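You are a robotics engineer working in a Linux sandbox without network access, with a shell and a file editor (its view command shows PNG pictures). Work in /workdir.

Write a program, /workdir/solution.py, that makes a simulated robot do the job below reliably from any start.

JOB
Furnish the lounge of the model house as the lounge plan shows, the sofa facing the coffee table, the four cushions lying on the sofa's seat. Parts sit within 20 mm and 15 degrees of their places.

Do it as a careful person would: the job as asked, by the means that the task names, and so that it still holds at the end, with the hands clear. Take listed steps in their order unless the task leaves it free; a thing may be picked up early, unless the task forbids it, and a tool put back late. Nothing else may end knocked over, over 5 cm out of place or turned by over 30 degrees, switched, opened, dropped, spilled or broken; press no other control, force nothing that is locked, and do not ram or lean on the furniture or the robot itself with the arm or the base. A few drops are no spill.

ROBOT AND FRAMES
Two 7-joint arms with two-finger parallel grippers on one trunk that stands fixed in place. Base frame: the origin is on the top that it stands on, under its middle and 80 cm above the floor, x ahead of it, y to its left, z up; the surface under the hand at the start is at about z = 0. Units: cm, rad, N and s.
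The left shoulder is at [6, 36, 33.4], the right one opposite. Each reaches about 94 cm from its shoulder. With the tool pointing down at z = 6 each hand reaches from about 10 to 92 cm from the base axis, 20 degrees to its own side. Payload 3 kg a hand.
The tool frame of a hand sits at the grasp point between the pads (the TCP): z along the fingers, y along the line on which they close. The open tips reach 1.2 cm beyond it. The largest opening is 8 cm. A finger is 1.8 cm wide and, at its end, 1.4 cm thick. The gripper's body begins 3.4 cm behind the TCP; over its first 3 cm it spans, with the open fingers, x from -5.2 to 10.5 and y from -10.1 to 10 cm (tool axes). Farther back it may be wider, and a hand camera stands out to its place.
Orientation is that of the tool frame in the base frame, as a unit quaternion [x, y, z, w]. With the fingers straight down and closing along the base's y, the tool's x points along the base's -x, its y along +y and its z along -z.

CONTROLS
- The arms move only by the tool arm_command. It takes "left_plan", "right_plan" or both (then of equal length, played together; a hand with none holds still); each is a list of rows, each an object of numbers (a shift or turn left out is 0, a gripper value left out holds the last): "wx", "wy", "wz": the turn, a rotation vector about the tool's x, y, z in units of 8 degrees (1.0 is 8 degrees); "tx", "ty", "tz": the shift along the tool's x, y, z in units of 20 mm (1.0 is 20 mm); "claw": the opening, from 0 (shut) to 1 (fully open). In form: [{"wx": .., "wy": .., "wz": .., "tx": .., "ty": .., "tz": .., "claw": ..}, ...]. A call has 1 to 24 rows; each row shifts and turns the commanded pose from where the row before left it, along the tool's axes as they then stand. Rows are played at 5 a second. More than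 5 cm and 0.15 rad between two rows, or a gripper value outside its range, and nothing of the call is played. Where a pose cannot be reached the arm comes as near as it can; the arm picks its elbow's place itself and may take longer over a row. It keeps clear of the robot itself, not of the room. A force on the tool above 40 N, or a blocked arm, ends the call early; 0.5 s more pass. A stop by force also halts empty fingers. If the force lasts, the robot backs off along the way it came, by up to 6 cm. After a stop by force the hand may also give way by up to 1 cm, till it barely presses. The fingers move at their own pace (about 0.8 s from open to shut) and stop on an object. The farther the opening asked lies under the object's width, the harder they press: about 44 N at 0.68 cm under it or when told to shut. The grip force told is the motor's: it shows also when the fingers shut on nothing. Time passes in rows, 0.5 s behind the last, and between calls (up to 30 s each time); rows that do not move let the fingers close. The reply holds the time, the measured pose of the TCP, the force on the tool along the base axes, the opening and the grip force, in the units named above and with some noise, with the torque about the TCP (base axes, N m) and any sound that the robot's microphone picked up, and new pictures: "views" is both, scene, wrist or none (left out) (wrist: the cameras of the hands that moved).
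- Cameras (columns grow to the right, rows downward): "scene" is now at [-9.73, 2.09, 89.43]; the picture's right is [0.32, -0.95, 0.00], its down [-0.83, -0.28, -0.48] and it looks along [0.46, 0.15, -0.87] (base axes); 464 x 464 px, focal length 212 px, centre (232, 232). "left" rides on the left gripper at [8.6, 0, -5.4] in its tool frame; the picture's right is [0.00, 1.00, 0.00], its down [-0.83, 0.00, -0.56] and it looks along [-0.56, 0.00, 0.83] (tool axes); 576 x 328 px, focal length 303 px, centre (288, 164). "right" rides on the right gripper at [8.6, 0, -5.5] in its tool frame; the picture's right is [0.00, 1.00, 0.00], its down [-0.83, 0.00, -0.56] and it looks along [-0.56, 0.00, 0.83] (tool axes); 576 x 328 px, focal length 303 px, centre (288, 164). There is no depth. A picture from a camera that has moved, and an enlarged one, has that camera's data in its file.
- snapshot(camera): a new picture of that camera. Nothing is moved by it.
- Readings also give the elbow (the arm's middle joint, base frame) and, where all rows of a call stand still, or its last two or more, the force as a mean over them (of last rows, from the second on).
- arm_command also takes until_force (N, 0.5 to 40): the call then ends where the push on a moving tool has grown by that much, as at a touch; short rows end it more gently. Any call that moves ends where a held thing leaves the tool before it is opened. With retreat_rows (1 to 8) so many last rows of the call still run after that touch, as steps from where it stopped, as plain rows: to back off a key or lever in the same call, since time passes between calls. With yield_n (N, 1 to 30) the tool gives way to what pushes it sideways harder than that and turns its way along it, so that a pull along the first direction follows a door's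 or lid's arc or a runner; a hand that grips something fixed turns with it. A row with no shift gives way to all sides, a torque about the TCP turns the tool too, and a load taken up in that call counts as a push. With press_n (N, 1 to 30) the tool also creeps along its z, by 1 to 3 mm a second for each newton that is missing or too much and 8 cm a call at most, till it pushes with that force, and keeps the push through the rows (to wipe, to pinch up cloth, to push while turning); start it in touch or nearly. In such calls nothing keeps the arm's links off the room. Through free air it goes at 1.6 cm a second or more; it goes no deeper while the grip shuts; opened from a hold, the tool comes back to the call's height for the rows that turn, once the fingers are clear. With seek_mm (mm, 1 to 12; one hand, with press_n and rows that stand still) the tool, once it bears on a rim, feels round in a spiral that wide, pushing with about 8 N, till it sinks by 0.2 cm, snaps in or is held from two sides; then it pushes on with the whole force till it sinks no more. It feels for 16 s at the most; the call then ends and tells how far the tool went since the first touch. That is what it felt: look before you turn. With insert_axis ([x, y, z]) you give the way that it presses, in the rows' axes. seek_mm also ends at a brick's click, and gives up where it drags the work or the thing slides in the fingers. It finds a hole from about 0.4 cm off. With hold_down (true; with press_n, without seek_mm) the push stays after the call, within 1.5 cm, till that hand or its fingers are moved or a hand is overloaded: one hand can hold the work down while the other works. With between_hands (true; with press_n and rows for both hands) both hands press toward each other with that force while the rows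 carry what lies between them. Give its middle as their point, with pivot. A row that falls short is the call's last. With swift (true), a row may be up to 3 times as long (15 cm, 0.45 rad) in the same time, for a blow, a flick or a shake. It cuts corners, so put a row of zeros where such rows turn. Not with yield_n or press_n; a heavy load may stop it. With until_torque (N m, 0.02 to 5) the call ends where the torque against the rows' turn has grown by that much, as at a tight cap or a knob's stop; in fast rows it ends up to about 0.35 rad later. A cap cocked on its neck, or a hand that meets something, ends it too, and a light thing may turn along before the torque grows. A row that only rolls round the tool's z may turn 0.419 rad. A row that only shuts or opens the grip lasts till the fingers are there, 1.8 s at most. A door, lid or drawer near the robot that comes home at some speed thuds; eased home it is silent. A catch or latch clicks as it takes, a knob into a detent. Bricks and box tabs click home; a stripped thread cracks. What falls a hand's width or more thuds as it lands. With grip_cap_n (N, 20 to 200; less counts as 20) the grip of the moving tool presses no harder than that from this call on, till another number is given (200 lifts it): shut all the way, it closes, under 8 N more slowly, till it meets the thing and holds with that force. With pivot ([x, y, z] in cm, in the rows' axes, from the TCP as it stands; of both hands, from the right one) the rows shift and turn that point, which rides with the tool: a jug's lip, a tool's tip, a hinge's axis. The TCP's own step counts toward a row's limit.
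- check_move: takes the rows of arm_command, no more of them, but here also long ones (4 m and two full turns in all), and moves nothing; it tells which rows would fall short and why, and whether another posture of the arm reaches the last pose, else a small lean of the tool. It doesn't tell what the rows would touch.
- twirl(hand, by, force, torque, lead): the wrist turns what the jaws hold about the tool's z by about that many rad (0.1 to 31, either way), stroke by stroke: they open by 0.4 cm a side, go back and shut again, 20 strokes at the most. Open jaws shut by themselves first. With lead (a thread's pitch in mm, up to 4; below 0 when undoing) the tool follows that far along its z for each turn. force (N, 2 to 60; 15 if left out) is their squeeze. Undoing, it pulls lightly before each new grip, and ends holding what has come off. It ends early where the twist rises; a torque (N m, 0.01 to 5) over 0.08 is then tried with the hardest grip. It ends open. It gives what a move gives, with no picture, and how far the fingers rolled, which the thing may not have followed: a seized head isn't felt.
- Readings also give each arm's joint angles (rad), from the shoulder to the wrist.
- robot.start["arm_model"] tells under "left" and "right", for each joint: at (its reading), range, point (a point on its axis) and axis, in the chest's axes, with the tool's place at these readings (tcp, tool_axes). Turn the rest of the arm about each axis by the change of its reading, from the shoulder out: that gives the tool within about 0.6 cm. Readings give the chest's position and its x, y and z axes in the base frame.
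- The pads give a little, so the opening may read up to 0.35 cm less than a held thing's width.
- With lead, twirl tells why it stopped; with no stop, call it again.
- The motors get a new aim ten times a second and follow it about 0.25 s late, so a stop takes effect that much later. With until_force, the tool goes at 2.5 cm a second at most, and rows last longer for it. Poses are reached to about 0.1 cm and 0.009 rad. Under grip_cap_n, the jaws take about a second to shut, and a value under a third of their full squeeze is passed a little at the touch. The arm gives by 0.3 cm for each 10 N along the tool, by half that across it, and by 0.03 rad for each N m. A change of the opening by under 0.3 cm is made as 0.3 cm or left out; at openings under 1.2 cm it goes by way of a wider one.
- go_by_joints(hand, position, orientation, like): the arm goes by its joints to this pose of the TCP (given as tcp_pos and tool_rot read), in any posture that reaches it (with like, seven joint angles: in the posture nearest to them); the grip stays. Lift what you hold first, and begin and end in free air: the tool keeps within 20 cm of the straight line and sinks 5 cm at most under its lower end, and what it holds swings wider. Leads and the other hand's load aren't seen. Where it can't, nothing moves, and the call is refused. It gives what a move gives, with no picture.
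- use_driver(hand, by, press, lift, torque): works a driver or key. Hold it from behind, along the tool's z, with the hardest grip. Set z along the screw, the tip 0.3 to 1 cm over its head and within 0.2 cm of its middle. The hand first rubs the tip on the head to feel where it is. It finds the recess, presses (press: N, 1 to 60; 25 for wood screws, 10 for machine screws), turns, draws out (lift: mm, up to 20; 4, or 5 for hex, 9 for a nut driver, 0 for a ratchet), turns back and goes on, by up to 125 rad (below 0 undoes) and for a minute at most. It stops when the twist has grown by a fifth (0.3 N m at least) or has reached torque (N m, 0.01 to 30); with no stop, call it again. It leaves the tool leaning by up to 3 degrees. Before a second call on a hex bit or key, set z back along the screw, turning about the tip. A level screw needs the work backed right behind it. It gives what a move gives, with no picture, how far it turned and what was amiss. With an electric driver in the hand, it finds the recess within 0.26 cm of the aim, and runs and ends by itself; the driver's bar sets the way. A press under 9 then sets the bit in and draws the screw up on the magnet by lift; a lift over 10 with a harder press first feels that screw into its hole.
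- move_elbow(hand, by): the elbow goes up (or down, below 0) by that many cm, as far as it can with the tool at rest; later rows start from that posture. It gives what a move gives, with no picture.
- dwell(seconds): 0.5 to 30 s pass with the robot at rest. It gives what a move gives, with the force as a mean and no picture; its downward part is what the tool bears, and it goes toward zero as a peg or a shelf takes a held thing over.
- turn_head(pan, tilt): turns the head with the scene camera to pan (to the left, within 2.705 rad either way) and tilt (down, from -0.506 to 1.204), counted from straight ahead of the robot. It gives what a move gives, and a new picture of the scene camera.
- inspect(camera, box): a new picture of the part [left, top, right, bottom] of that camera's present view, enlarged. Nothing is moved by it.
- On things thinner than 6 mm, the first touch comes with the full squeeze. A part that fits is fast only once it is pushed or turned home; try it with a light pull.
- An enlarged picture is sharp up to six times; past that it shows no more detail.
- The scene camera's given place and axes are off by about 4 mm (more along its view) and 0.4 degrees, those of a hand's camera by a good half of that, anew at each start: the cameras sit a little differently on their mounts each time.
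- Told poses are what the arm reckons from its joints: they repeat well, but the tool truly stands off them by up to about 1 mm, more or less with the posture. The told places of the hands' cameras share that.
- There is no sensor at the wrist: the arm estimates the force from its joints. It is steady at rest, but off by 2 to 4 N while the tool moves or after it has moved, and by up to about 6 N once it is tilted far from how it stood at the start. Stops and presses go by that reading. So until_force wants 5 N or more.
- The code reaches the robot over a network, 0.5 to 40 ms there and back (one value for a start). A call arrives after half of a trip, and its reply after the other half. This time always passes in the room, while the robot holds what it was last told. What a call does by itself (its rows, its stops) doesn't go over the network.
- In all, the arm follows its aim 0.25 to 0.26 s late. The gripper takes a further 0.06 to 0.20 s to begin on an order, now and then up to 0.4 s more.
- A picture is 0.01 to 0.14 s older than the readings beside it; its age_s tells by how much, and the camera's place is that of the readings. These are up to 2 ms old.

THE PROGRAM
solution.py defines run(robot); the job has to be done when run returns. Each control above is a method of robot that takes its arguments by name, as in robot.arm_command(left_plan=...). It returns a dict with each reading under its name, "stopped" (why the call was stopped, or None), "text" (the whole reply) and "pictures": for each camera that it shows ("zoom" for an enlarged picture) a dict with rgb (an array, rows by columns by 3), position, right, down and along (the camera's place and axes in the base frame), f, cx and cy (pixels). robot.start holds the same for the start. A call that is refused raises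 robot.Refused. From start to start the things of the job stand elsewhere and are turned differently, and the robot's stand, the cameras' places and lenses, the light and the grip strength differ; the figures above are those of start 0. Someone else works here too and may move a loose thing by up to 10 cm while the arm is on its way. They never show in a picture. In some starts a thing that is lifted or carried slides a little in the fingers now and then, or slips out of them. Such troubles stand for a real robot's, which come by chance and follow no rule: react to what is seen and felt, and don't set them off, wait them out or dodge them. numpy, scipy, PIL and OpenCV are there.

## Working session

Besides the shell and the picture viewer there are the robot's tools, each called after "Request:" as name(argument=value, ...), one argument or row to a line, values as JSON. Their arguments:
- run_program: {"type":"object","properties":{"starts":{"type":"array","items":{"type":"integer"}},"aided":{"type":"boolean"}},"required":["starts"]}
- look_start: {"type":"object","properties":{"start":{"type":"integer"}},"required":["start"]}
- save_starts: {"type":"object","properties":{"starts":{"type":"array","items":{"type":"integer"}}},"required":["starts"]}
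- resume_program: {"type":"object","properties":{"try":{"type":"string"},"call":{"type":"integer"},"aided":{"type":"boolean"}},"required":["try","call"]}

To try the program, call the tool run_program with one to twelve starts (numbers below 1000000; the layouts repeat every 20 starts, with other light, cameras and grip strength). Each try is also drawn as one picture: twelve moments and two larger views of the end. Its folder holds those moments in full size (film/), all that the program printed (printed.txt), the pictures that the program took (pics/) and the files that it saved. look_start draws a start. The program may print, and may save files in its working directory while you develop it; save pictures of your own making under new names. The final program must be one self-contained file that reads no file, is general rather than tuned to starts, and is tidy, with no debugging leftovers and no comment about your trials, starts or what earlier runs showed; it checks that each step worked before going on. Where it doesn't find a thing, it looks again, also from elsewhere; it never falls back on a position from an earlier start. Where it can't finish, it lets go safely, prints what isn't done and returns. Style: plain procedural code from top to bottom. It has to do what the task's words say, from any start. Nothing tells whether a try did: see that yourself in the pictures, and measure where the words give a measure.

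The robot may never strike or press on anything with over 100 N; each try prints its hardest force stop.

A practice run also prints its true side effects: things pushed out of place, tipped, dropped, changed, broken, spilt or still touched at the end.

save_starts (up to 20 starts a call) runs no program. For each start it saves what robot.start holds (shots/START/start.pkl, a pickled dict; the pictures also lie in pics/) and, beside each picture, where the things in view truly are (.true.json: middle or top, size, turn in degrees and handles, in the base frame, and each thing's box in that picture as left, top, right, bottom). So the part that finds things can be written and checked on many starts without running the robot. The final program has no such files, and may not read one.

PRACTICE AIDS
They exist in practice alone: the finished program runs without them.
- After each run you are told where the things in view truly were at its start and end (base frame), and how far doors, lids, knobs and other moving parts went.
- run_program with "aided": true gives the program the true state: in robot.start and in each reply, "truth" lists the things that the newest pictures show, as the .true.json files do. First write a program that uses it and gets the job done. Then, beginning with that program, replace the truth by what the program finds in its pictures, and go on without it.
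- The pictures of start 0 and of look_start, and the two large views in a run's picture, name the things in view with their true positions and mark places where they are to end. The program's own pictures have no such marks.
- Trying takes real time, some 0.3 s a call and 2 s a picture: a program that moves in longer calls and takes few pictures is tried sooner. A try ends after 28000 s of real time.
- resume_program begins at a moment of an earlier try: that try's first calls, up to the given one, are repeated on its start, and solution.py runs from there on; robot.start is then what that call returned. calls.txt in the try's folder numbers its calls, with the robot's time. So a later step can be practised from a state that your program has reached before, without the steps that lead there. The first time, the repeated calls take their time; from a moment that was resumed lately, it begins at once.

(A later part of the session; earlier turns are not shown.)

```bash
cd /workdir && cat src/a_base.py src/b_models.py src/c_see.py
```

```text
"""Furnishes the lounge of the model house as the lounge plan shows.

Lengths are in cm and angles in degrees. A pose is a 4 x 4 matrix in the robot's base frame.
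"""
from types import SimpleNamespace

import cv2
import numpy as np
from scipy.ndimage import maximum_filter1d
from scipy.spatial import cKDTree
from scipy.spatial.transform import Rotation


# ---------------------------------------------------------------- geometry

def pose(position=(0, 0, 0), yaw=0.0, pitch=0.0, roll=0.0):
    """Poses from positions and angles; all arguments broadcast."""
    position = np.asarray(position, float)
    yaw, pitch, roll, _ = np.broadcast_arrays(yaw, pitch, roll, position[..., 0])
    angles = np.radians(np.stack([yaw, pitch, roll], -1).reshape(-1, 3))
    result = np.tile(np.eye(4), yaw.shape + (1, 1))
    result[..., :3, :3] = Rotation.from_euler("ZYX", angles).as_matrix().reshape(yaw.shape + (3, 3))
    result[..., :3, 3] = position
    return result


def place(poses, points):
    """The points of a body at each of its poses."""
    return np.asarray(points, float) @ np.swapaxes(poses[..., :3, :3], -1, -2) + poses[..., None, :3, 3]


def raised(poses, height):
    return pose(np.multiply.outer(height, (0, 0, 1))) @ poses


def wrap(angle, period=360):
    return (angle + period / 2) % period - period / 2


def yaw_of(poses):
    return np.degrees(np.arctan2(-poses[..., 0, 1], poses[..., 1, 1]))


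def lean_of(poses):
    """The angle between a pose's z axis and straight up."""
    return np.degrees(np.arccos(np.clip(poses[..., 2, 2], -1, 1)))


def fallen(poses):
    return lean_of(poses) > 25


def distance(a, b):
    return np.linalg.norm(a[..., :3, 3] - b[..., :3, 3], axis=-1)


def angle_between(a, b):
    return np.degrees(np.arccos(np.clip(((a[..., :3, :3] * b[..., :3, :3]).sum((-1, -2)) - 1) / 2, -1, 1)))


def ramp(value, low, high):
    """0 at low, 1 at high, straight between."""
    return np.clip((value - low) / (high - low), 0, 1)


def grid(*axes):
    return np.stack(np.meshgrid(*axes, indexing="ij"), -1).reshape(-1, len(axes)).astype(float)


def corners(box):
    """Boxes are given as (x0, x1, y0, y1, z0, z1)."""
    return grid(*np.reshape(box, (3, 2)))


def fill(boxes, spacing):
    return np.vstack([grid(*[np.linspace(low, high, int(np.ceil((high - low) / spacing)) + 1)
                             for low, high in np.reshape(box, (3, 2))]) for box in boxes])


def edges(chain, count):
    """Samples (point, direction) along a chain of straight edges, count to each."""
    chain, share = np.array(chain, float), (np.arange(count)[:, None] + 0.5) / count
    return np.vstack([np.hstack([a + share * (b - a), np.tile((b - a) / np.linalg.norm(b - a), (count, 1))])
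                      for a, b in zip(chain, chain[1:])])


def rectangle(x0, x1, y0, y1, z, count):
    return edges([(x0, y0, z), (x1, y0, z), (x1, y1, z), (x0, y1, z), (x0, y0, z)], count)


def circle(radius, z, count):
    angle = np.linspace(0, 2 * np.pi, count, endpoint=False)
    cos, sin = np.cos(angle), np.sin(angle)
    return np.stack([radius * cos, radius * sin, np.full(count, z), -sin, cos, np.zeros(count)], 1)


# ---------------------------------------------------------------- the shapes of the hand, the house and the parts
# A model is what a camera sees of a thing: a list of features (colour class or None for edges, weight, samples).
# Solids are the boxes that it fills. A thing's frame lies under its middle, with x along a part's length.

def finger_model():
    lines = np.vstack([edges([(0.9, 4.05, 0.93), (0.9, 4.85, 0.93)], 8),
                       edges([(0.9, 4.95, 0.8), (0.9, 4.95, -0.5)], 8),
                       edges([(0.9, 4.8, -0.62), (0.9, 4.3, -1.14)], 4),
                       edges([(0.9, 5.45, 0.8), (0.9, 5.45, -0.5)], 4)])
    pad = fill([(0.9, 0.9, 3.9, 4.7, -0.5, 0.7)], 0.4)
    return [("dark", 0.3, np.vstack([pad, pad * [1, -1, 1]])),
            (None, 0.7, np.vstack([lines, lines * [1, -1, 1, 1, -1, 1]]))]


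def finger_solids(opening):
    return [(-half, half, *sorted((side * opening / 2, side * (opening / 2 + thick))), back, front)
            for side in (1, -1)
            for half, thick, back, front in ((0.9, 1.4, -0.7, 1.2), (1.1, 2.0, -1.7, -0.7), (1.3, 2.7, -3.4, -1.7))]


def house_model():
    return [("wood", 0.3, fill([(-19.3, -19.3, -35, 10, 1.2, 1.2), (-19, 4, -35.3, -35.3, 1.2, 1.2)], 2)),
            ("not wood", 0.15, fill([(-22.5, -22.5, -35, 10, 0, 0)], 2)),
            ("grey", 0.15, fill([(-15.2, -11.7, -30.8, -25.9, 9.1, 9.1)], 1.2)),
            (None, 0.4, edges([(-20, 10, 1.2), (-20, -36, 1.2), (10, -36, 1.2)], 24)),
            (None, 0.15, rectangle(-15.74, -11.15, -31.3, -25.4, 9.1, 6))]


def sofa_model():
    arms = [np.vstack([edges([(x, 2.6, 3.7), (x, -2.2, 3.7)], 5) for x in (9.65 * side, 9.25 * side)])
            for side in (1, -1)]
    seams = np.vstack([edges([(0, 2.6, 2.1), (0, -1.2, 2.1)], 8), edges([(0, -1.7, 3.75), (0, -2.8, 3.75)], 3)])
    back = np.vstack([edges([(-8, y, 3.7), (8, y, 3.7)], 8) for y in (-1.6, -2.3, -2.85)])
    return [("grey", 0.3, fill([(-9, 9, -2.3, 2.3, 3, 3)], 2.3)), (None, 0.15, arms[0]), (None, 0.15, arms[1]),
            (None, 0.12, seams), (None, 0.2, back), (None, 0.08, edges([(-8, 2.8, 2), (8, 2.8, 2)], 8))]


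def top_model(colour, weight, x, y, z):
    """A level rectangle of one colour, reaching x and y to either side."""
    return [(colour, weight, grid(np.linspace(0.3 - x, x - 0.3, 5), np.linspace(0.3 - y, y - 0.3, 3), [z]))] + [
        (None, 0.2, side) for side in np.split(rectangle(-x, x, -y, y, z, 9), 4)]


def fallen_console_model(*underside):
    rim = edges([(-6, 1.1, 3.35), (6, 1.1, 3.35)], 16)
    return [*(underside or [("dark", 0.08, rim), (None, 0.3, rim)])] + [
        (None, 0.3, edges([(x, 1.1, 3.2), (x, 1.1, 0.1), (x, -1.1, 0.1), (x, -1.1, 2)], 6)) for x in (-6.1, 6.1)]


def edgewise_cushion_model():
    lens = [(0, -1, 0.4), (0, -0.6, 0.68), (0, 0, 0.79), (0, 0.6, 0.68), (0, 1, 0.4)]
    return [("grey", 0.3, fill([(0, 0, -0.6, 0.6, 0.3, 0.5)], 0.3)), (None, 0.2, edges(lens, 3)),
            (None, 0.2, edges(np.multiply(lens, (1, 1, -1)) + (0, 0, 0.8), 3)),
            ("not grey", 0.15, grid([0], (-0.8, 0, 0.8), (-0.4, 1.2))),
            ("not grey", 0.15, grid([0], (-1.4, 1.4), (0.3, 0.5)))]


def lamp_model():
    return [("dark", 0.2, np.vstack([circle(0.75, 0.5, 10), circle(0.35, 0.5, 5)])),
            ("not dark", 0.1, circle(1.8, 0, 12)),
            ("white", 0.04, fill([(-1.33, -1.17, 0.17, 0.33, 0.45, 0.45)], 0.2)),
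            (None, 0.03, rectangle(-1.42, -1.05, 0.06, 0.44, 0.5, 2)),
            (None, 0.25, circle(1.05, 0.42, 20)), (None, 0.25, circle(0.77, 8.33, 16)),
            (None, 0.13, circle(1.1, 6.4, 16))]


def fallen_lamp_model():
    return [("dark", 0.15, grid([-0.3], np.linspace(-0.8, 0.8, 5), [0.25])),
            ("not dark", 0.15, grid([0], (-0.6, 0.6), np.linspace(1.5, 5.5, 5))),
            ("not dark", 0.08, grid([0], (-1.6, 1.6), [0.25])),
            ("pale", 0.15, grid([-0.6], (-0.5, 0, 0.5), (6.8, 7.4, 8))),
            (None, 0.2, edges([(0, 0, 1), (0, 0, 6)], 15)),
            (None, 0.12, np.vstack([circle(1.05, z, 16)[5:12] for z in (0, 0.48)])),
            (None, 0.1, np.vstack([edges([(0, 1.1 * side, 6.4), (0, 0.77 * side, 8.33)], 6) for side in (1, -1)])),
            (None, 0.1, np.vstack([circle(1.1, 6.4, 16)[5:12], circle(0.77, 8.33, 16)[5:12]]))]


def palm_leaves():
    blade = np.vstack([circle(0.3, 0, 8), circle(0.12, 0, 3)])[:, [2, 0, 1]]
    stems = ((-3, 0.3, 1.62, 10), (69, 0.7, 1.37, 45), (143, 0.5, 1.52, 30), (217, 0.62, 1.6, 40),
             (283, 0.66, 1.53, 43))
    return np.vstack([place(pose(yaw=turn) @ pose((out, 0, z), pitch=lean), blade) for turn, out, z, lean in stems])


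def palm_model():
    return [("leaf", 0.55, palm_leaves()), ("not leaf", 0.3, circle(1.6, 1.5, 12)),
            ("dark", 0.07, circle(0.2, 0.55, 6)), (None, 0.08, circle(0.4, 0.6, 12))]


def upturned_palm_model():
    leaves = palm_leaves()
    return [("leaf", 0.4, leaves[np.hypot(*leaves.T[:2]) > 0.55]), ("not leaf", 0.2, circle(1.6, 1.5, 12)),
            ("grey", 0.2, circle(0.22, 0, 6)), ("not dark", 0.05, circle(0.15, 0, 6)),
            (None, 0.15, circle(0.36, 0, 12))]


def fallen_palm_model():
    sides = np.vstack([edges([(0, 0.33 * side, 0), (0, 0.42 * side, 0.6)], 4) for side in (1, -1)])
    return [("leaf", 0.4, grid([0], (-0.55, 0, 0.55), (1.25, 1.5, 1.75))),
            ("not leaf", 0.2, circle(1.5, 0, 12)[:, [2, 0, 1]] + (0, 0, 1.4)),
            ("grey", 0.25, grid([-0.25], (-0.18, 0, 0.18), (0.15, 0.4))),
            (None, 0.15, np.vstack([sides, circle(0.33, 0, 12)[4:9]]))]


def rest(model, height=0.0, pitch=0, roll=0, doubt=(0, 0, 0), then=pose()):
    """A way for a part to stand or lie, and by how much its height, pitch and roll may differ from that.

    Then is how it is set down next: upright, or on its side if one turn of the hand can't stand it up."""
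    return SimpleNamespace(model=model, pose=pose((0, 0, height), 0, pitch, roll), doubt=doubt, then=then)


DOWN = pose(pitch=180)
HAND = [(-2.3, 2.3, -10.3, 10.3, -11, -3.4), (-5.4, -2, -2, 2, -9, -4.3), (2, 11, -2.3, 2.3, -11, -4.8),
        (-5.5, 5.5, -5.5, 5.5, -26, -11)]
HAND_POINTS = np.vstack([fill(HAND[:3], 5)] + [circle(5.5, z, 8)[:, :3] for z in (-12, -20, -28)])
HAND_UNDERSIDE = fill([face for x0, x1, y0, y1, z0, z1 in HAND
                       for face in ((x0, x1, y0, y1, z1, z1), (x0, x0, y0, y1, z0, z1), (x1, x1, y0, y1, z0, z1))], 1.2)
PICK_GAP, RELEASE_GAP, LEG_SPAN = 0.9, 0.55, 0.6
BLUE_TINT = 0.085
SIDE = {"left": 1, "right": -1}
SHOULDER, UPPER_ARM, FOREARM = np.array([6, 36, 33.4]), 32.7, 39.3
PARKED_JOINTS = [-0.35, -0.54, -0.28, 1.87, -0.15, 1.78, -0.09]

FLOOR = 1.2
HOUSE_SOLIDS = [(-20, 20, -36, 36, 0, FLOOR),
                (9.95, 17, -6.7, 0.1, 0, 2.9), (10.33, 17, -14.1, 7.35, 0, 2.9),  # hearth
                (11.2, 17, -6.5, -0.2, 0, 7), (12.5, 18.5, -12.2, 5.5, 0, 13.5),  # mantle, fireplace
                (12.5, 18.3, -6.4, -0.26, 0, 41.2),  # chimney
                (16.1, 17.1, -34, 34, 0, 7), (6, 17, -34.5, -33, 0, 7), (6, 17, 33, 34.5, 0, 7),  # walls
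                (13.4, 18.5, -33.5, -26.9, 0, 19.5), (13.4, 18.5, 24, 33.5, 0, 19.5),  # back pillars
                (-15.74, -11.15, -31.3, -25.4, 0, 9.1),  # front pillar
                (-10, 5.6, 13, 24, 0, 5.7),  # dining set
                (-15, 60, -150, -80, 0, 30), (-25, 60, 50, 150, 0, 42), (27, 60, -80, 50, 0, 42)]  # the workshop

# The kinds of part.
#   rests: the ways it stands or lies, upright first           least: the score that a close look must reach
#   key: the point that the camera aims at                     symmetry: how many turns about z look alike
#   grip: the height of the grasp point                        spare: how much higher it may be if a finger touches
#   turns, offsets, pitch: the grasps allowed                  force: the limit of the grip in N
#   width: across the grasp                                    span: its width when taken askew, if it can be
# The palm is taken across its narrow side, where its leaves don't tip it.
ROUND = range(0, 360, 15)
SOFA = SimpleNamespace(
    rests=[rest(sofa_model())], least=0.68, key=(0, 0, 3), symmetry=1, radius=10.1,
    solids=[(-9.7, 9.7, -2.9, 2.9, 0, 2.1), (-9.7, 9.7, -2.9, -1.6, 0, 3.9),
            (-9.7, -8.3, -2.9, 2.9, 0, 3.9), (8.3, 9.7, -2.9, 2.9, 0, 3.9)],
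    grip=1.9, spare=0.8, turns=(0, 180), offsets=(0, -2, 2, -4, 4), pitch=24,
    force=40, width=5.8, span=None)
COFFEE_TABLE = SimpleNamespace(
    rests=[rest(top_model("wood", 0.1, 3.4, 1.9, 2.1)),
           rest(top_model("wood", 0.1, 3.4, 1.9, 2.1), 1.7, pitch=33, doubt=(0.2, 4, 2))],
    least=0.6, key=(0, 0, 2.1), symmetry=2, radius=3.9,
    solids=[(-3.4, 3.4, -1.9, 1.9, 0, 2.1)],
    grip=2.0, spare=0.8, turns=(0, 180), offsets=(0, -1, 1, -2, 2), pitch=24,
    force=30, width=3.8, span=6.8)
CONSOLE = SimpleNamespace(
    rests=[rest(top_model("wood", 0.1, 6.2, 1.2, 3.7)), rest(fallen_console_model(), 1.2, roll=90, doubt=(0.1, 1, 7)),
           rest(fallen_console_model(), 0.9, roll=50, doubt=(0.1, 1, 7)),
           rest(fallen_console_model(*top_model("dark", 0.2, 6.2, 1.2, 3.45)), 3.7, roll=180,
                then=pose((0, 0, 1.2), roll=90))],
    least=0.58, key=(0, 0, 3.7), symmetry=2, radius=6.3,
    solids=[(-6.2, 6.2, -1.2, 1.2, 0, 3.7)],
    grip=3.6, spare=0.8, turns=(0, 180), offsets=(0, -1, 1, -2, 2, -3.5, 3.5, -4.8, 4.8), pitch=36,
    force=30, width=2.4, span=None)
CUSHION = SimpleNamespace(
    rests=[rest(top_model("grey", 0.3, 1, 1, 0.42)), rest(edgewise_cushion_model(), 1.05, pitch=90)],
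    least=0.58, key=(0, 0, 0.6), symmetry=4, radius=1.4,
    solids=[(-1.05, 1.05, -1.05, 1.05, 0, 0.8)],
    grip=1.23, spare=0.3, turns=(0, 90, 180, 270), offsets=(0, -0.5, 0.5), pitch=48,
    force=20, width=2.0, span=2.6)
LAMP = SimpleNamespace(
    rests=[rest(lamp_model(), doubt=(0, 1.5, 1.5)), rest(fallen_lamp_model(), 1.1, pitch=90, doubt=(0, 1.5, 0))],
    least=0.55, key=(0, 0, 3.5), symmetry=1, radius=1.1,
    solids=[(-1.45, 1.05, -1.05, 1.05, 0, 0.5), (-0.2, 0.2, -0.2, 0.2, 0, 7), (-1.1, 1.1, -1.1, 1.1, 6.3, 8.35)],
    grip=7.2, spare=1.2, turns=ROUND, offsets=(0,), pitch=84,
    force=20, width=2.15, span=2.15)
PALM = SimpleNamespace(
    rests=[rest(palm_model()), rest(fallen_palm_model(), 0.36, pitch=75),
           rest(upturned_palm_model(), 2.05, pitch=186, then=pose((0, 0, 1.65), pitch=115) @ pose(yaw=120))],
    least=0.58, key=(0, 0, 1.5), symmetry=1, radius=1.0,
    solids=[(-0.45, 0.45, -0.45, 0.45, 0, 1), (-0.9, 0.6, -1.05, 1.05, 1, 2.1)],
    grip=1.35, spare=0.8, turns=(38, 50, 62, 74, 218, 230, 242, 254), offsets=(0,), pitch=84,
    force=20, width=2.0, span=2.0)

# The lounge plan in the house's frame, in the order of work: name, kind, spot, the part that it stands on or against,
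# and how far toward the coffee table it is shifted, counted from that part, to leave room for a finger.
PLAN = [("lamp", LAMP, (9.25, -16.8, FLOOR), None, 0),
        ("sofa", SOFA, (-1.0, -10.5, FLOOR), None, 0.3),
        ("coffee table", COFFEE_TABLE, (-1.0, -1.8, FLOOR), None, 0),
        ("back blue cushion", CUSHION, (4.8, -9.78, FLOOR + 2.1), "sofa", 0.7),
        ("back grey cushion", CUSHION, (1.0, -9.78, FLOOR + 2.1), "sofa", 0.7),
        ("front grey cushion", CUSHION, (-3.0, -9.78, FLOOR + 2.1), "sofa", 0.7),
        ("front blue cushion", CUSHION, (-6.8, -9.78, FLOOR + 2.1), "sofa", 0.7),
        ("console", CONSOLE, (-1.0, -15.55, FLOOR), "sofa", -1.2),
        ("palm", PALM, (2.5, -15.6, FLOOR + 3.7), "console", 0.05)]

state = SimpleNamespace()


# ---------------------------------------------------------------- matching models to pictures

def blur(image, sigma):
    return cv2.GaussianBlur(image, (0, 0), sigma)


def project(view, points):
    image = points @ view.matrix[:, :3].T + view.matrix[:, 3]
    return image[..., :2] / np.maximum(image[..., 2:], 0.5)


def white_balance(picture):
    """The gains that take a camera's colour cast out: the bluest surfaces in a wide view of the workshop are grey."""
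    pixels = blur(picture["rgb"].astype(np.float32), 2).reshape(-1, 3)
    pixels = pixels[(pixels.max(1) < 230) & (pixels.min(1) > 40)]
    shares = pixels / pixels.mean(1, keepdims=True)
    cool = shares[:, 2] - shares[:, 0]
    return np.clip(1 / np.median(shares[cool > np.percentile(cool, 80)], 0), 0.8, 1.25)


def make_view(picture, camera, hidden):
    """A picture with its projection and its colour classes; hidden lists bodies to mask."""
    axes = np.array([picture["right"], picture["down"], picture["along"]], float)
    eye = np.array(picture["position"], float) + camera.shift @ axes
    lens = np.array([[picture["f"], 0, picture["cx"] - 0.5], [0, picture["f"], picture["cy"] - 0.5], [0, 0, 1]])
    view = SimpleNamespace(eye=eye, axes=axes, f=picture["f"], matrix=lens @ np.column_stack([axes, -axes @ eye]),
                           log=np.log(blur(np.float32(picture["rgb"] * camera.gains), 0.7) + 20), layers={})
    view.free = np.ones(view.log.shape[:2], np.float32)
    for body in hidden:
        cv2.fillConvexPoly(view.free, cv2.convexHull(np.int32(project(view, body))), 0)
    red, green, blue = cv2.split(blur(view.log, 0.6))
    view.tint, greenness = blue - red, green - (red + blue) / 2
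    light = np.exp(np.maximum(red, blue)) - 20
    relative = light / np.percentile(light, 75)
    view.colours = {
        "grey": ramp(view.tint, -0.2, -0.08) * ramp(abs(greenness), 0.11, 0.06) * ramp(light, 245, 225),
        "wood": ramp(view.tint, -0.3, -0.6) * ramp(greenness, -0.1, -0.03) * ramp(red - green, 0.12, 0.22),
        "leaf": ramp(green - red + 0.35 * (green - blue), 0.05, 0.17) * ramp(view.tint, -0.1, -0.25),
        "dark": ramp(relative, 0.55, 0.3),
        "pale": ramp(relative, 0.55, 0.75) * ramp(view.tint, -0.33, -0.2),
        "white": ramp(blue - blur(blue, 5), 0, 0.3) * ramp(view.tint - blur(view.tint, 12), -0.05, 0.15)}
    return view


def layer(view, colour, sigma):
    """One colour class, or for None the edges' direction as a doubled angle, blurred by about sigma pixels."""
    sigma = 0.7 * 2 ** round(np.log2(max(1, sigma / 0.7)))
    if (colour, sigma) not in view.layers:
        if colour:
            found = blur(view.colours[colour], sigma) * view.free
        else:
            channels = cv2.transform(view.log, np.array([[0.58, 0.58, 0.58], [-1.5, 0, 1.5], [-2, 4, -2]]))
            dx, dy = [cv2.Sobel(channels, -1, order, 1 - order, scale=1 / 8) for order in (1, 0)]
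            xx, yy, xy = [np.einsum("ijk,ijk->ij", a, b) for a, b in ((dx, dx), (dy, dy), (dx, dy))]
            gain = view.free / (0.7 * blur(xx + yy, sigma) + 0.5 * blur(xx + yy, 3 * sigma) + 4e-4 / sigma)
            found = cv2.merge([blur(xx - yy, sigma) * gain, blur(2 * xy, sigma) * gain])
        view.layers[colour, sigma] = found
    return view.layers[colour, sigma]


def match(model, poses, views, tolerance):
    """How well the views show all of a model's features at each pose, up to about 1; tolerance is the blur in cm."""
    if len(poses) > 6000:
        return np.concatenate([match(model, some, views, tolerance) for some in np.array_split(poses, 4)])
    score = np.zeros(len(poses))
    matrices = [(view.matrix @ poses).astype(np.float32).reshape(-1, 4) for view in views]
    for colour, weight, samples in model:
        total, seen, shade = 0.0, 0.0, colour and colour.removeprefix("not ")
        points = np.float32(np.vstack([samples[:, :3].T, np.ones(len(samples))]))
        for view, matrix in zip(views, matrices):
            u, v, depth = (matrix @ points).reshape(len(poses), 3, -1).transpose(1, 0, 2)
            depth = np.maximum(depth, 0.5)
            u, v = u / depth, v / depth
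            found = cv2.remap(layer(view, shade, tolerance * view.f / np.median(depth[:, 0])), u, v, cv2.INTER_LINEAR)
            if not colour:
                tangents = matrix[:, :3] @ np.float32(samples[:, 3:].T)
                du, dv, dw = tangents.reshape(len(poses), 3, -1).transpose(1, 0, 2)
                du, dv = du - u * dw, dv - v * dw
                found = ((dv * dv - du * du) * found[..., 0] - 2 * du * dv * found[..., 1]) / (du * du + dv * dv + 1e-6)
            total, seen = total + found.sum(1), seen + cv2.remap(view.free, u, v, cv2.INTER_NEAREST).sum(1)
        unseen = np.maximum(0, 0.4 * len(views) * len(samples) - seen)
        support = ((total if shade == colour else seen - total) + 0.3 * unseen) / (seen + unseen)
        score += weight * np.log(0.15 + np.maximum(support, 0.1 * support))
    return np.exp(score / sum(weight for _, weight, _ in model)) - 0.15


def refine(model, poses, views, tolerance, spread, pivot=(0, 0, 0)):
    """The best (pose, score) of a narrowing random search round the poses; spread is (xy, yaw, z, pitch, roll)."""
    spread, pivot = np.array(spread)[[0, 0, 2, 1, 3, 4]], np.array(pivot, float)
    for stage in range(10):
        scale = 0.7 ** stage
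        best = poses[np.argsort(-match(model, poses, views, tolerance * scale))[:max(3, 24 >> stage)]]
        noise = state.random.normal(size=(400, 6)) * spread * scale * (state.random.random((400, 6)) < 0.7)
        noise[:len(best)] = 0
        poses = best[np.arange(400) % len(best)] @ pose(pivot, 0, *noise[:, 4:].T)
        poses = pose(poses[:, :3, 3] + noise[:, :3], noise[:, 3]) @ pose(-poses[:, :3, 3]) @ poses @ pose(-pivot)
    best = poses[np.argmax(match(model, poses, views, 0.03))]
    return best, match(model, best[None], views, 0.05)[0]


def rest_of(kind, lying_at):
    return min(kind.rests, key=lambda way: abs(lean_of(way.pose) - lean_of(lying_at)))


def search(kind, views, spots, count, height_doubt):
    """The best fits (pose, score) of a kind of part that stands or lies at any of the spots, best first."""
    fits = []
    for way in kind.rests:
        colour, _, samples = way.model[0]
        pivot = samples[:, :3].mean(0)
        key = place(way.pose, [pivot])[0]
        keyed = spots[match([(colour, 1, key[None] * (0, 0, 1))], pose(spots), views, 0.3) > 0.25 * (colour != "wood")]
        if not len(keyed):
            continue
        rough, poses = [(shade, weight, points[::2]) for shade, weight, points in way.model], []
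        size = max(abs(place(way.pose, corners(box))[:, :2] - key[:2]).max() for box in kind.solids)
        for turn in np.arange(0, 360 if fallen(way.pose) else 360 / kind.symmetry, min(24, np.degrees(0.35 / size))):
            seeds = np.tile(pose(yaw=turn) @ pose(-key * (1, 1, 0)) @ way.pose, (len(keyed), 1, 1))
            seeds[:, :3, 3] += keyed
            poses.append(seeds[np.argsort(-match(rough, seeds, views[:3], 0.18))[:200]])
        poses = np.vstack(poses)
        poses = poses[np.argsort(-match(way.model, poses, views, 0.15))]
        spread = (0.15, 15 / size, *np.add(way.doubt, (height_doubt, 0, 0)))
        for _ in range(count + 3):
            if len(poses):
                alike = distance(poses, poses[0]) < 1.5
                fits.append(refine(way.model, poses[alike][:60], views, 0.15, spread, pivot))
                poses = poses[~alike]
    return sorted(fits, key=lambda fit: -fit[1])


def detail_of(view):
    """The fine changes of brightness and colour in a view."""
    channels = cv2.transform(view.log, np.array([[0.58, 0.58, 0.58], [-1.5, 0, 1.5], [-0.9, 1.8, -0.9]]))
    return channels - blur(channels, 2.0)


def stereo(views):
    """Points on the edges and patterns of the first view, from a sweep of level planes through all the views."""
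    details = [detail_of(view) for view in views]
    size = details[0].shape[1::-1]

    def dot(a, b):
        return cv2.blur(cv2.transform(cv2.multiply(a, b), np.ones((1, 3))), (5, 5))

    def plane(view, z):
        return view.matrix @ [[1, 0, 0], [0, 1, 0], [0, 0, z], [0, 0, 1]]

    energy = dot(details[0], details[0])
    rows, columns = np.nonzero((energy > 6e-4) & ((details[0] ** 2).sum(2) > 0.5 * energy)
                               & (cv2.erode(views[0].free, np.ones((11, 11))) > 0))
    step = 90 / views[0].f
    levels = np.arange(-0.6, 11, step)
    score = np.zeros((len(levels), len(rows)), np.float32)
    for view, detail in zip(views[1:], details[1:]):
        detail = detail * cv2.erode(view.free, np.ones((7, 7)))[..., None]
        for index, z in enumerate(levels):
            other = cv2.warpPerspective(detail, plane(views[0], z) @ np.linalg.inv(plane(view, z)), size)
            score[index] += (2 * dot(details[0], other) / (energy + dot(other, other) + 2e-4))[rows, columns]
    score /= len(views) - 1
    best = np.clip(score.argmax(0), 1, len(levels) - 2)
    below, peak, above = [score[best + offset, np.arange(len(rows))] for offset in (-1, 0, 1)]
    rival = np.where(abs(np.arange(len(levels))[:, None] - best) > 6, score, -1).max(0)
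    sure = (peak > 0.7) & (peak > rival + 0.15)
    z = levels[best] + step * np.clip((above - below) / np.maximum(4 * peak - 2 * (above + below), 1e-3), -1, 1)
    rays = np.column_stack([columns, rows, np.ones(len(rows))]) @ np.linalg.inv(views[0].matrix[:, :3]).T
    points = (views[0].eye + rays * ((z - views[0].eye[2]) / rays[:, 2])[:, None])[sure]
    return points[cKDTree(points).query(points, 8)[0][:, -1] < 110 / views[0].f]
```

```bash
cd /workdir && cat src/d_map.py src/e_move.py src/f_look.py
```

```text
# ---------------------------------------------------------------- the height map

CELL, MAP_ORIGIN, MAP_SHAPE = 0.2, np.array([-10, -90]), (550, 1050)


def cells(points):
    index = np.int32((points[..., :2] - MAP_ORIGIN) / CELL)
    return np.clip(index[..., 0], 0, MAP_SHAPE[0] - 1), np.clip(index[..., 1], 0, MAP_SHAPE[1] - 1)


def stamp(heights, body, solids):
    for box in solids:
        points = place(body, corners(box))
        outline = cv2.convexHull(np.int32(((points[:, :2] - MAP_ORIGIN) / CELL - 0.5) * 16)[:, ::-1].copy())
        np.maximum(heights, cv2.fillConvexPoly(np.zeros_like(heights), outline, points[:, 2].max(), 8, 4), out=heights)


def height_map(without=None, clutter=True):
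    """How high things stand: the house, the parts but one, and what else was seen on the bench."""
    heights = state.fixed.copy()
    for part in state.parts.values():
        if part.pose is not None and part is not without:
            stamp(heights, part.pose, part.kind.solids)
    if clutter:
        np.maximum.at(heights, cells(state.clutter), state.clutter[:, 2])
    return heights


def widened(heights, margin):
    reach = np.arange(-int(margin / CELL + 0.01), int(margin / CELL + 0.01) + 1) * CELL
    return cv2.dilate(heights, np.uint8(np.hypot(reach[:, None], reach) <= margin + 0.03))


def shortfall(heights, poses, points):
    """How far a body would have to rise from each pose to be clear of the map."""
    points = place(poses, points)
    return (heights[cells(points)] - points[..., 2]).max(-1)


def inside(points, body, solids, margin):
    local = place(np.linalg.inv(body), points)
    return np.any([((local > np.array(box[::2]) - margin) & (local < np.array(box[1::2]) + margin)).all(1)
                   for box in solids], 0)


def in_view(view, points, border=20):
    u, v = np.int32(project(view, points)).T
    rows, columns = view.free.shape
    framed = (u > border) & (u < columns - border) & (v > border) & (v < rows - border)
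    return framed & (view.free[np.clip(v, 0, rows - 1), np.clip(u, 0, columns - 1)] > 0)


def map_clutter(views):
    """Replaces what the views cover of the bench by what they show."""
    points = stereo(views)
    points = points[(points[:, 2] > 0.25) & ~inside(points, state.house, [(-20, 20, -36, 36, 0, 45)], 0.5)]
    covered = np.all([in_view(view, state.clutter) for view in views], 0)
    state.clutter = np.vstack([state.clutter[~covered], points])
    for part in state.parts.values():
        if part.pose is not None:
            note(part, part.pose)


def note(part, found):
    """Records where a part is, and takes it out of the clutter."""
    part.pose, part.last_seen = found, place(found, [part.kind.key])[0]
    state.clutter = state.clutter[~inside(state.clutter, found, part.kind.solids, 0.45)]


# ---------------------------------------------------------------- moving the arms

def tool(hand):
    result = pose(state.readings[hand + "_tcp_pos"])
    result[:3, :3] = Rotation.from_quat(state.readings[hand + "_tool_rot"]).as_matrix()
    return result


def opening(hand):
    return state.readings[hand + "_gripper_width"]


def twist(hand, poses):
    """The tool's yaw counted from the middle of the last joint's range, and the yaw at that middle."""
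    offset = poses[..., :3, 3] - SHOULDER * (1, SIDE[hand], 1)
    middle = np.degrees(np.arctan2(offset[..., 1], offset[..., 0])) - 45 * SIDE[hand]
    return wrap(yaw_of(poses) - middle), middle


def room_to_robot(poses):
    """How far a hand stays from the head's mast, the arms' feet and the shoulder of a parked arm."""
    x, y, z = np.moveaxis(place(poses, HAND_POINTS), -1, 0)
    foot = np.hypot(x - 6.5, abs(y) - 35.4) - np.interp(z, (12, 18), (9.6, 6.2))
    shoulder = np.sqrt((x - 9) ** 2 + (abs(y) - 28) ** 2 + (z - SHOULDER[2]) ** 2) - 5.9
    return np.minimum(np.minimum(foot, shoulder), x).min(-1)


def strain(hand, poses):
    """A cost that grows toward the limits of an arm's reach and room, and is 100 or more beyond them.

    The wrist's casing stands out on the arm's inner side, and comes forward as the arm swings its elbow in.
    A wrist with no bend left in it may spin round into its stops."""
    axis, shoulder = poses[..., :3, 2], SHOULDER * (1, SIDE[hand], 1)
    flange = poses[..., :3, 3] - 20.7 * axis
    back = shoulder - flange - ((shoulder - flange) * axis).sum(-1, keepdims=True) * axis
    back /= np.linalg.norm(back, axis=-1, keepdims=True)
    inner = SIDE[hand] * np.cross(back, axis)
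    wrist = np.array([flange + along * back + across * inner for along, across in ((8.8, 0), (8.8, 10), (-3.2, 12.9))])
    cramped = sum(weight * (limit[cells(wrist)] > wrist[..., 2]).any(0)
                  for weight, limit in zip((100, 4, 2, 1), state.wrist_limits))
    reach = np.linalg.norm(wrist[0] - shoulder, axis=-1)
    forearm = np.arccos(np.clip((reach ** 2 + FOREARM ** 2 - UPPER_ARM ** 2) / (2 * reach * FOREARM), -1, 1))
    bend = np.degrees(np.arccos(((wrist[0] - shoulder) * axis).sum(-1) / reach) - forearm) - 12
    turned, room = abs(twist(hand, poses)[0]), room_to_robot(poses)
    beyond = (reach < 24) | (reach > 69.5) | (turned > 148) | (lean_of(poses) < 125) | (room < -1)
    return (2 * ramp(reach, 31, 24) + 2 * ramp(reach, 63, 69.5) + 3 * ramp(bend, 2, -10) + ramp(turned, 110, 148)
            + 4 * ramp(room, 2, -1) + cramped + 100 * beyond)


def rows_along(start, poses, step, turn):
    """The rows that lead through the poses, none longer than step or turn, each with the pose that it ends at."""
    rows = []
    for target in poses:
        count = int(np.ceil(max(distance(start, target) / step, angle_between(start, target) / turn, 1e-6)))
        spin = Rotation.from_matrix(start[:3, :3].T @ target[:3, :3]).as_rotvec() / count
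        shift = start[:3, :3].T @ (target - start)[:3, 3] / count
        for index in range(count):
            values = [*Rotation.from_rotvec(-spin * index).apply(shift) / 2, *np.degrees(spin) / 8]
            end = pose(shift * (index + 1))
            end[:3, :3] = Rotation.from_rotvec(spin * (index + 1)).as_matrix()
            rows.append((dict(zip(("tx", "ty", "tz", "wx", "wy", "wz"), map(float, values))), start @ end))
        start = target
    return rows


def follow(hand, poses, step=4.0, **options):
    """Moves the tool through the poses; True if it arrived without a stop."""
    rows = rows_along(tool(hand), poses, step, 1.9 * step + 0.4)
    for first in range(0, len(rows), 24):
        plan, ends = zip(*rows[first:first + 24])
        state.readings = state.robot.arm_command(**{hand + "_plan": list(plan)}, **options)
        if state.readings["stopped"] or distance(tool(hand), ends[-1]) > 1 or angle_between(tool(hand), ends[-1]) > 4:
            return False
    return True


def rise(hand, height, step=4.0):
    return follow(hand, [raised(tool(hand), height)], step)


def move_over(hand, target, step=4.0):
    """Takes the tool to straight above a pose, at the height that it has."""
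    return follow(hand, [raised(target, tool(hand)[2, 3] - target[2, 3])], step)


def set_jaws(hand, width, force=20):
    if abs(width - opening(hand)) > 0.1:
        state.readings = state.robot.arm_command(**{hand + "_plan": [{"claw": min(1.0, width / 8)}]}, grip_cap_n=force)


def thinned(path, count):
    return list(path[np.linspace(0, len(path) - 1, min(count, len(path))).round().astype(int)])


def reachable(hand, poses):
    """Asks the robot whether the tool can go through the poses from where it is."""
    plan = [row for row, _ in rows_along(tool(hand), poses, 150, 120)]
    return "short" not in state.robot.check_move(**{hand + "_plan": plan[:24]})["text"]


def route(hand, start, end, part=None, hold=None):
    """Poses from above start to above end that clear everything, round or over it, as low as may be."""
    body = fill(HAND + finger_solids(8 if part is None else part.kind.width), 2.6)
    if part is not None:
        body = np.vstack([body, place(np.linalg.inv(hold), fill(part.kind.solids, 2.0))])
    heights = widened(height_map(without=part), 1.8 if part is None else 1.2)
    yaws = [sum(twist(hand, each)) for each in (start, end)]
    first, last = [Rotation.from_matrix((pose(yaw=-yaw) @ each)[:3, :3]) for yaw, each in zip(yaws, (start, end))]
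    count = int(np.clip(max(distance(start, end) / 1.6, abs(yaws[1] - yaws[0]) / 5), 4, 60))
    share = np.linspace(0, 1, count)[:, None]
    bends = grid(*[np.array([0, -0.35, 0.35, -0.8, 0.8]) * max(distance(start, end), 15)] * 2, [0])
    best_cost, best = np.inf, None
    for turned in (share, np.clip(1.6 * share, 0, 1), np.clip(1.6 * share - 0.6, 0, 1)):
        path = pose(yaw=yaws[0] + turned[:, 0] * (yaws[1] - yaws[0]))
        path[:, :3, :3] @= (first * Rotation.from_rotvec(turned * (first.inv() * last).as_rotvec())).as_matrix()
        for bend in bends:
            path[:, :3, 3] = (1 - share) * start[:3, 3] + share * end[:3, 3] + 2 * share * (1 - share) * bend
            cost = 0.1 * distance(path[1:], path[:-1]).sum()
            if cost < best_cost:
                z = maximum_filter1d(path[:, 2, 3] + np.maximum(shortfall(heights, path, body) + 1.5, 0), 3)
                lift = np.minimum(np.maximum.accumulate(z), np.maximum.accumulate(z[::-1])[::-1]) - path[:, 2, 3]
                strains = strain(hand, raised(path, lift))
                cost += lift.mean() + 0.3 * lift.max() + strains.max() + 2 * strains.mean()
                if cost < best_cost:
                    best_cost, best = cost, raised(path, lift)
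    return np.array([*best[:-1:2], best[-1], raised(end, max(0, shortfall(heights, end, body) + 1.5))])


def glide(hand, target):
    """Takes an empty hand to a pose, or to the free air above it, if the robot says that it can."""
    path = route(hand, tool(hand), target)
    return reachable(hand, thinned(path, 16)) and follow(hand, path)


def make_way(hand):
    """Parks the other hand, and this one too if its elbow has swung far to one side."""
    for each in SIDE:
        shoulder = SHOULDER * (1, SIDE[each], 1)
        sideways = np.cross((0, 0, 1), tool(each)[:3, 3] - shoulder)
        swung = abs((state.readings[each + "_elbow"] - shoulder) @ sideways) > 12 * np.linalg.norm(sideways)
        if swung or (each != hand and distance(tool(each), parking(each)) > 3):
            park(each)


def parking(hand, height=60):
    """A pose out of the way, by default so high that the wrist can swing round without meeting the chimney."""
    return pose((32, 62 * SIDE[hand], height), 30 * SIDE[hand]) @ DOWN


def park(hand):
    """Takes a hand out of the way and, once it is high above everything, sets its elbow upright.

    An arm that is folded up against the robot first steps aside to where it has more room, or goes up in the middle."""
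    target, steps = parking(hand), pose(circle(8, 0, 12)[:, :3]) @ tool(hand)
    costs = strain(hand, steps) + np.maximum(shortfall(widened(state.fixed, 3), steps, HAND_POINTS), 0)
    for detour in (*steps[np.argsort(costs)[:4]], pose((38, 0, 50), yaw_of(tool(hand))) @ DOWN):
        if glide(hand, target):
            break
        glide(hand, detour)
    if tool(hand)[2, 3] > 48:
        try:
            state.readings = state.robot.go_by_joints(
                hand=hand, position=target[:3, 3].tolist(), like=PARKED_JOINTS,
                orientation=Rotation.from_matrix(target[:3, :3]).as_quat().tolist())
        except state.robot.Refused:
            print(f"The {hand} arm can't be set upright from here, and stays as it is.")


def lower(hand, target):
    """Feels down to a pose, slowly at the last; returns how far above it the tool stopped."""
    if tool(hand)[2, 3] < target[2, 3] + 1.3 or follow(hand, [raised(target, 1.0)], 0.24, until_force=7):
        follow(hand, [target], 0.09, until_force=6)
    return tool(hand)[2, 3] - target[2, 3]


# ---------------------------------------------------------------- looking

def look(hand, target=None, zoom=1):
    """A view from a hand's camera, enlarged round a target point."""
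    camera = state.cameras[hand]
    if zoom == 1:
        picture = state.robot.snapshot(camera=hand)["pictures"][hand]
    else:
        x, y, z = place(np.linalg.inv(tool(hand) @ camera.mount), [target])[0]
        half = camera.size / 2 / zoom
        middle = np.clip(camera.centre + camera.f * np.array([x, y]) / z, half, camera.size - half)
        box = [int(value) for value in (*(middle - half), *(middle + half))]
        picture = state.robot.inspect(camera=hand, box=box)["pictures"]["zoom"]
    fingers = [place(tool(hand), corners(np.add(box, (-0.1, 0.1) * 3))) for box in finger_solids(opening(hand))]
    return make_view(picture, camera, fingers)


def calibrate(hand):
    """Finds how the camera sits on its mount from where it shows the open fingers, and at first its colour cast."""
    picture = state.robot.snapshot(camera=hand)["pictures"][hand]
    told = pose(picture["position"])
    told[:3, :3] = np.transpose([picture["right"], picture["down"], picture["along"]])
    camera = state.cameras[hand] = SimpleNamespace(
        mount=np.linalg.inv(tool(hand)) @ told, f=picture["f"], centre=np.array([picture["cx"], picture["cy"]]),
        size=np.array(picture["rgb"].shape[1::-1]), shift=np.zeros(3),
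        gains=state.cameras[hand].gains if hand in state.cameras else white_balance(picture))
    shifts = pose(grid(*[np.arange(-1.2, 1.21, 0.15)] * 3))
    views = [make_view(picture, camera, [])]
    found, score = refine(finger_model(), shifts @ tool(hand), views, 0.1, (0.1, 0, 0.1, 0, 0))
    camera.sure = score > 0.6
    if camera.sure:
        camera.shift = (tool(hand) - found)[:3, 3] @ told[:3, :3]


def viewpoints(target, yaw, slant):
    """Ways to look down on a target, best first: a hand and four tool poses, one in the middle and three round it."""
    heights, body = widened(height_map(), 2), fill(HAND + finger_solids(8), 3)
    ring = pose(np.vstack([np.zeros(3), circle(6, 0, 3)[:, :3]]))
    options = []
    for hand in SIDE:
        mount = state.cameras[hand].mount
        for turn, pitch in grid(range(-180, 180, 30), (34, 24, 14, 4)):
            facing = pose(yaw=yaw + turn, pitch=pitch) @ DOWN
            along = (facing @ mount)[:3, 2]
            poses = ring @ pose(target + along * 33 / along[2] - (facing @ mount)[:3, 3]) @ facing
            sight = np.linspace(target, (poses @ mount)[:, :3, 3], 30)[2:]
            cost = strain(hand, poses).max() + 100 * (shortfall(heights, poses, body).max() > -3)
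            cost += (state.fixed[cells(sight)] + 1 > sight[..., 2]).any(0).sum()
            cost += abs(turn) / 40 + abs(pitch + slant - 29) / 10 + distance(tool(hand), poses[0]) / 50
            options.append((cost, hand, poses))
    return [option[1:] for option in sorted(options, key=lambda option: option[0]) if option[0] < 100]


def scan(target, zoom=1, yaw=0, slant=0):
    """Views of a target from four places, which also bring the clutter up to date."""
    for hand, poses in viewpoints(np.array(target, float), yaw, slant)[:12]:
        make_way(hand)
        if glide(hand, poses[0]) and reachable(hand, poses):
            set_jaws(hand, 8)
            if not state.cameras[hand].sure:
                calibrate(hand)
            views = [look(hand, target, zoom)]
            views += [look(hand, target, zoom) for each in poses[1:] if follow(hand, [each])]
            if len(views) == len(poses):
                map_clutter(views)
                return views
    return []


def find_house():
    """Looks down from high over the bench for the house's floor and front pillar."""
    model = house_model()
    for hand, x, y in (("left", 34, 25), ("left", 40, 50), ("right", 40, -5)):
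        follow(hand, [pose((x, y, 47), pitch=24) @ DOWN])
        calibrate(hand)
        views = [look(hand)]
        spots = grid(np.arange(28, 66, 0.8), np.arange(y - 25, y + 55, 0.8), [0], np.arange(-15, 16, 1.5))
        poses = pose(spots[:, :3], spots[:, 3])
        poses = poses[np.argsort(-match(model[:3], poses, views, 0.5))[:6000]]
        found, score = refine(model, poses, views, 0.5, (0.5, 1, 0, 0, 0))
        if score > 0.6:
            return found
        follow(hand, [parking(hand)])
    return None


def fix_house(found):
    state.house, state.fixed = found, np.zeros(MAP_SHAPE, np.float32)
    stamp(state.fixed, found, HOUSE_SOLIDS)
    state.wrist_limits = [widened(state.fixed, margin) + 5 for margin in (3.5, 5.5, 7, 8.5)]


def resting_spots(part, views, middle, radius, perched):
    """Points in view near a middle where a part may rest.

    They lie on the bench or the floor, for a small part on the other parts too, or perched on whatever is there."""
    spots = grid(*[np.arange(-radius, radius, 0.3)] * 2, [0]) + (*middle[:2], 0)
    heights = height_map(without=part, clutter=False)
    if perched:
        heights = widened(np.maximum(heights, height_map(without=part) - part.kind.key[2]), 1.2)
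    spots[:, 2] = (heights if perched or part.kind.radius < 2 else state.fixed)[cells(spots)]
    return spots[(sum(in_view(view, spots, 8) for view in views) >= 3) & (spots[:, 2] < 6.5)]


def sightings(part, views, middle, radius, perched=False):
    """Good fits for a part, best first, leaving out the cushions that are known to be others.

    A wide search takes weaker fits, which a close look then has to confirm. A fit as fallen over counts for less."""
    kind, wide = part.kind, radius > 5
    spots = resting_spots(part, views, middle, radius, perched) if views else []
    taken = [other.pose for other in state.parts.values()
             if other.kind is kind and other is not part and other.pose is not None]
    found = []
    for fit, score in search(kind, views, spots, 5 if kind is CUSHION else 1, 0.3 * perched) if len(spots) else []:
        if fallen(fit):
            score -= 1 if wide and kind is CUSHION else 0.12 if kind is CUSHION else 0.05
        if score > kind.least - 0.06 * wide + 0.08 * perched and all(distance(fit, other) > 1.4 for other in taken):
            key = place(fit, [kind.key])[0]
            found.append((fit, score - 0.1 * sum(np.linalg.norm(key - spot) < 2 for spot in part.mistaken)))
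    return sorted(found, key=lambda each: -each[1])


def blueness(fit, views):
    points = place(fit, fill([(-0.5, 0.5, -0.5, 0.5, 0.6, 0.6)], 0.25))
    return np.median(np.concatenate([view.tint[tuple(np.int32(project(view, points[in_view(view, points, 1)])).T[::-1])]
                                     for view in views]))


def survey(yaw):
    """Looks over the bench beside the house and over the lounge for all the parts whose place isn't known."""
    missing = [part for part in state.parts.values() if part.pose is None]
    askers = {id(part.kind): part for part in missing}
    found, overviews = {key: [] for key in askers}, []
    for target in place(state.house, [(12, -53, 0), (1, -49, 0), (-10, -49, 0), (-21, -49, 0), (-8, -10, FLOOR)]):
        views = scan(target, yaw=yaw)
        for key, part in askers.items():
            found[key] += [(score, fit, part.kind is CUSHION and blueness(fit, views))
                           for fit, score in sightings(part, views, target, 28)]
        overviews += views[:1]
        for view in views:
            view.layers.clear()
    if len(missing) == len(PLAN) and overviews:
        fix_house(refine(house_model(), state.house[None], overviews, 0.3, (0.2, 0.3, 0, 0, 0))[0])
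    for key, fits in found.items():
        wanted, chosen = [part for part in missing if id(part.kind) == key], []
        for score, fit, tint in sorted(fits, key=lambda each: -each[0]):
            if len(chosen) < len(wanted) and all(distance(fit, other) > 1.4 for other, _ in chosen):
                chosen.append((fit, tint))
        for fit, tint in sorted(chosen, key=lambda each: -abs(each[1] - BLUE_TINT)):
            wanted.sort(key=lambda part: ("blue" in part.name) != (tint > BLUE_TINT))
            note(wanted.pop(0), fit)


def look_near(part, middle, radius, yaw):
    """Looks for a part near a point, enlarged if that is a small area; True if it is there."""
    part.pose = None
    zoom = 1 if radius > 5 else float(np.clip(9 / part.kind.radius, 1, 2))
    views = scan(middle, zoom, yaw, 20 * (part.kind is LAMP))
    fits = sightings(part, views, middle, radius) or sightings(part, views, middle, min(radius, 8), perched=True)
    if fits:
        note(part, fits[0][0])
    return bool(fits)


def locate(part):
    """Brings a part's pose up to date from close by; looks wider and from other sides if it isn't where it was."""
    origin = part.last_seen
    if origin is not None and look_near(part, origin, 4.5, 0):
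        return True
    for nearby, yaw in ((True, 0), (True, 90), (False, 0), (False, -90)):
        if not nearby:
            survey(yaw)
        elif origin is not None:
            look_near(part, origin, 16, yaw)
        if part.pose is not None:
            if look_near(part, part.last_seen, 4.5, yaw + 30):
                return True
            part.mistaken.append(part.last_seen)
    part.last_seen = origin
    return False


def glance(hand, part, expected):
    """One close picture of a part that should be at a pose; its pose as seen, or None.

    One picture doesn't tell how a small round part is turned, so that is left as expected."""
    kind = part.kind
    views = [look(hand, place(expected, [kind.key])[0], 1 if kind.radius > 2 or kind is LAMP else 2)]
    seeds = pose(grid(*[np.arange(-0.6, 0.61, 0.15)] * 2, [0])) @ expected
    spin = 6 / kind.radius if kind.radius > 1.2 else 0
    found, score = refine(rest_of(kind, expected).model, seeds, views, 0.12, (0.1, spin, 0, 0, 0), kind.key)
    return found if score > kind.least - 0.03 else None
```

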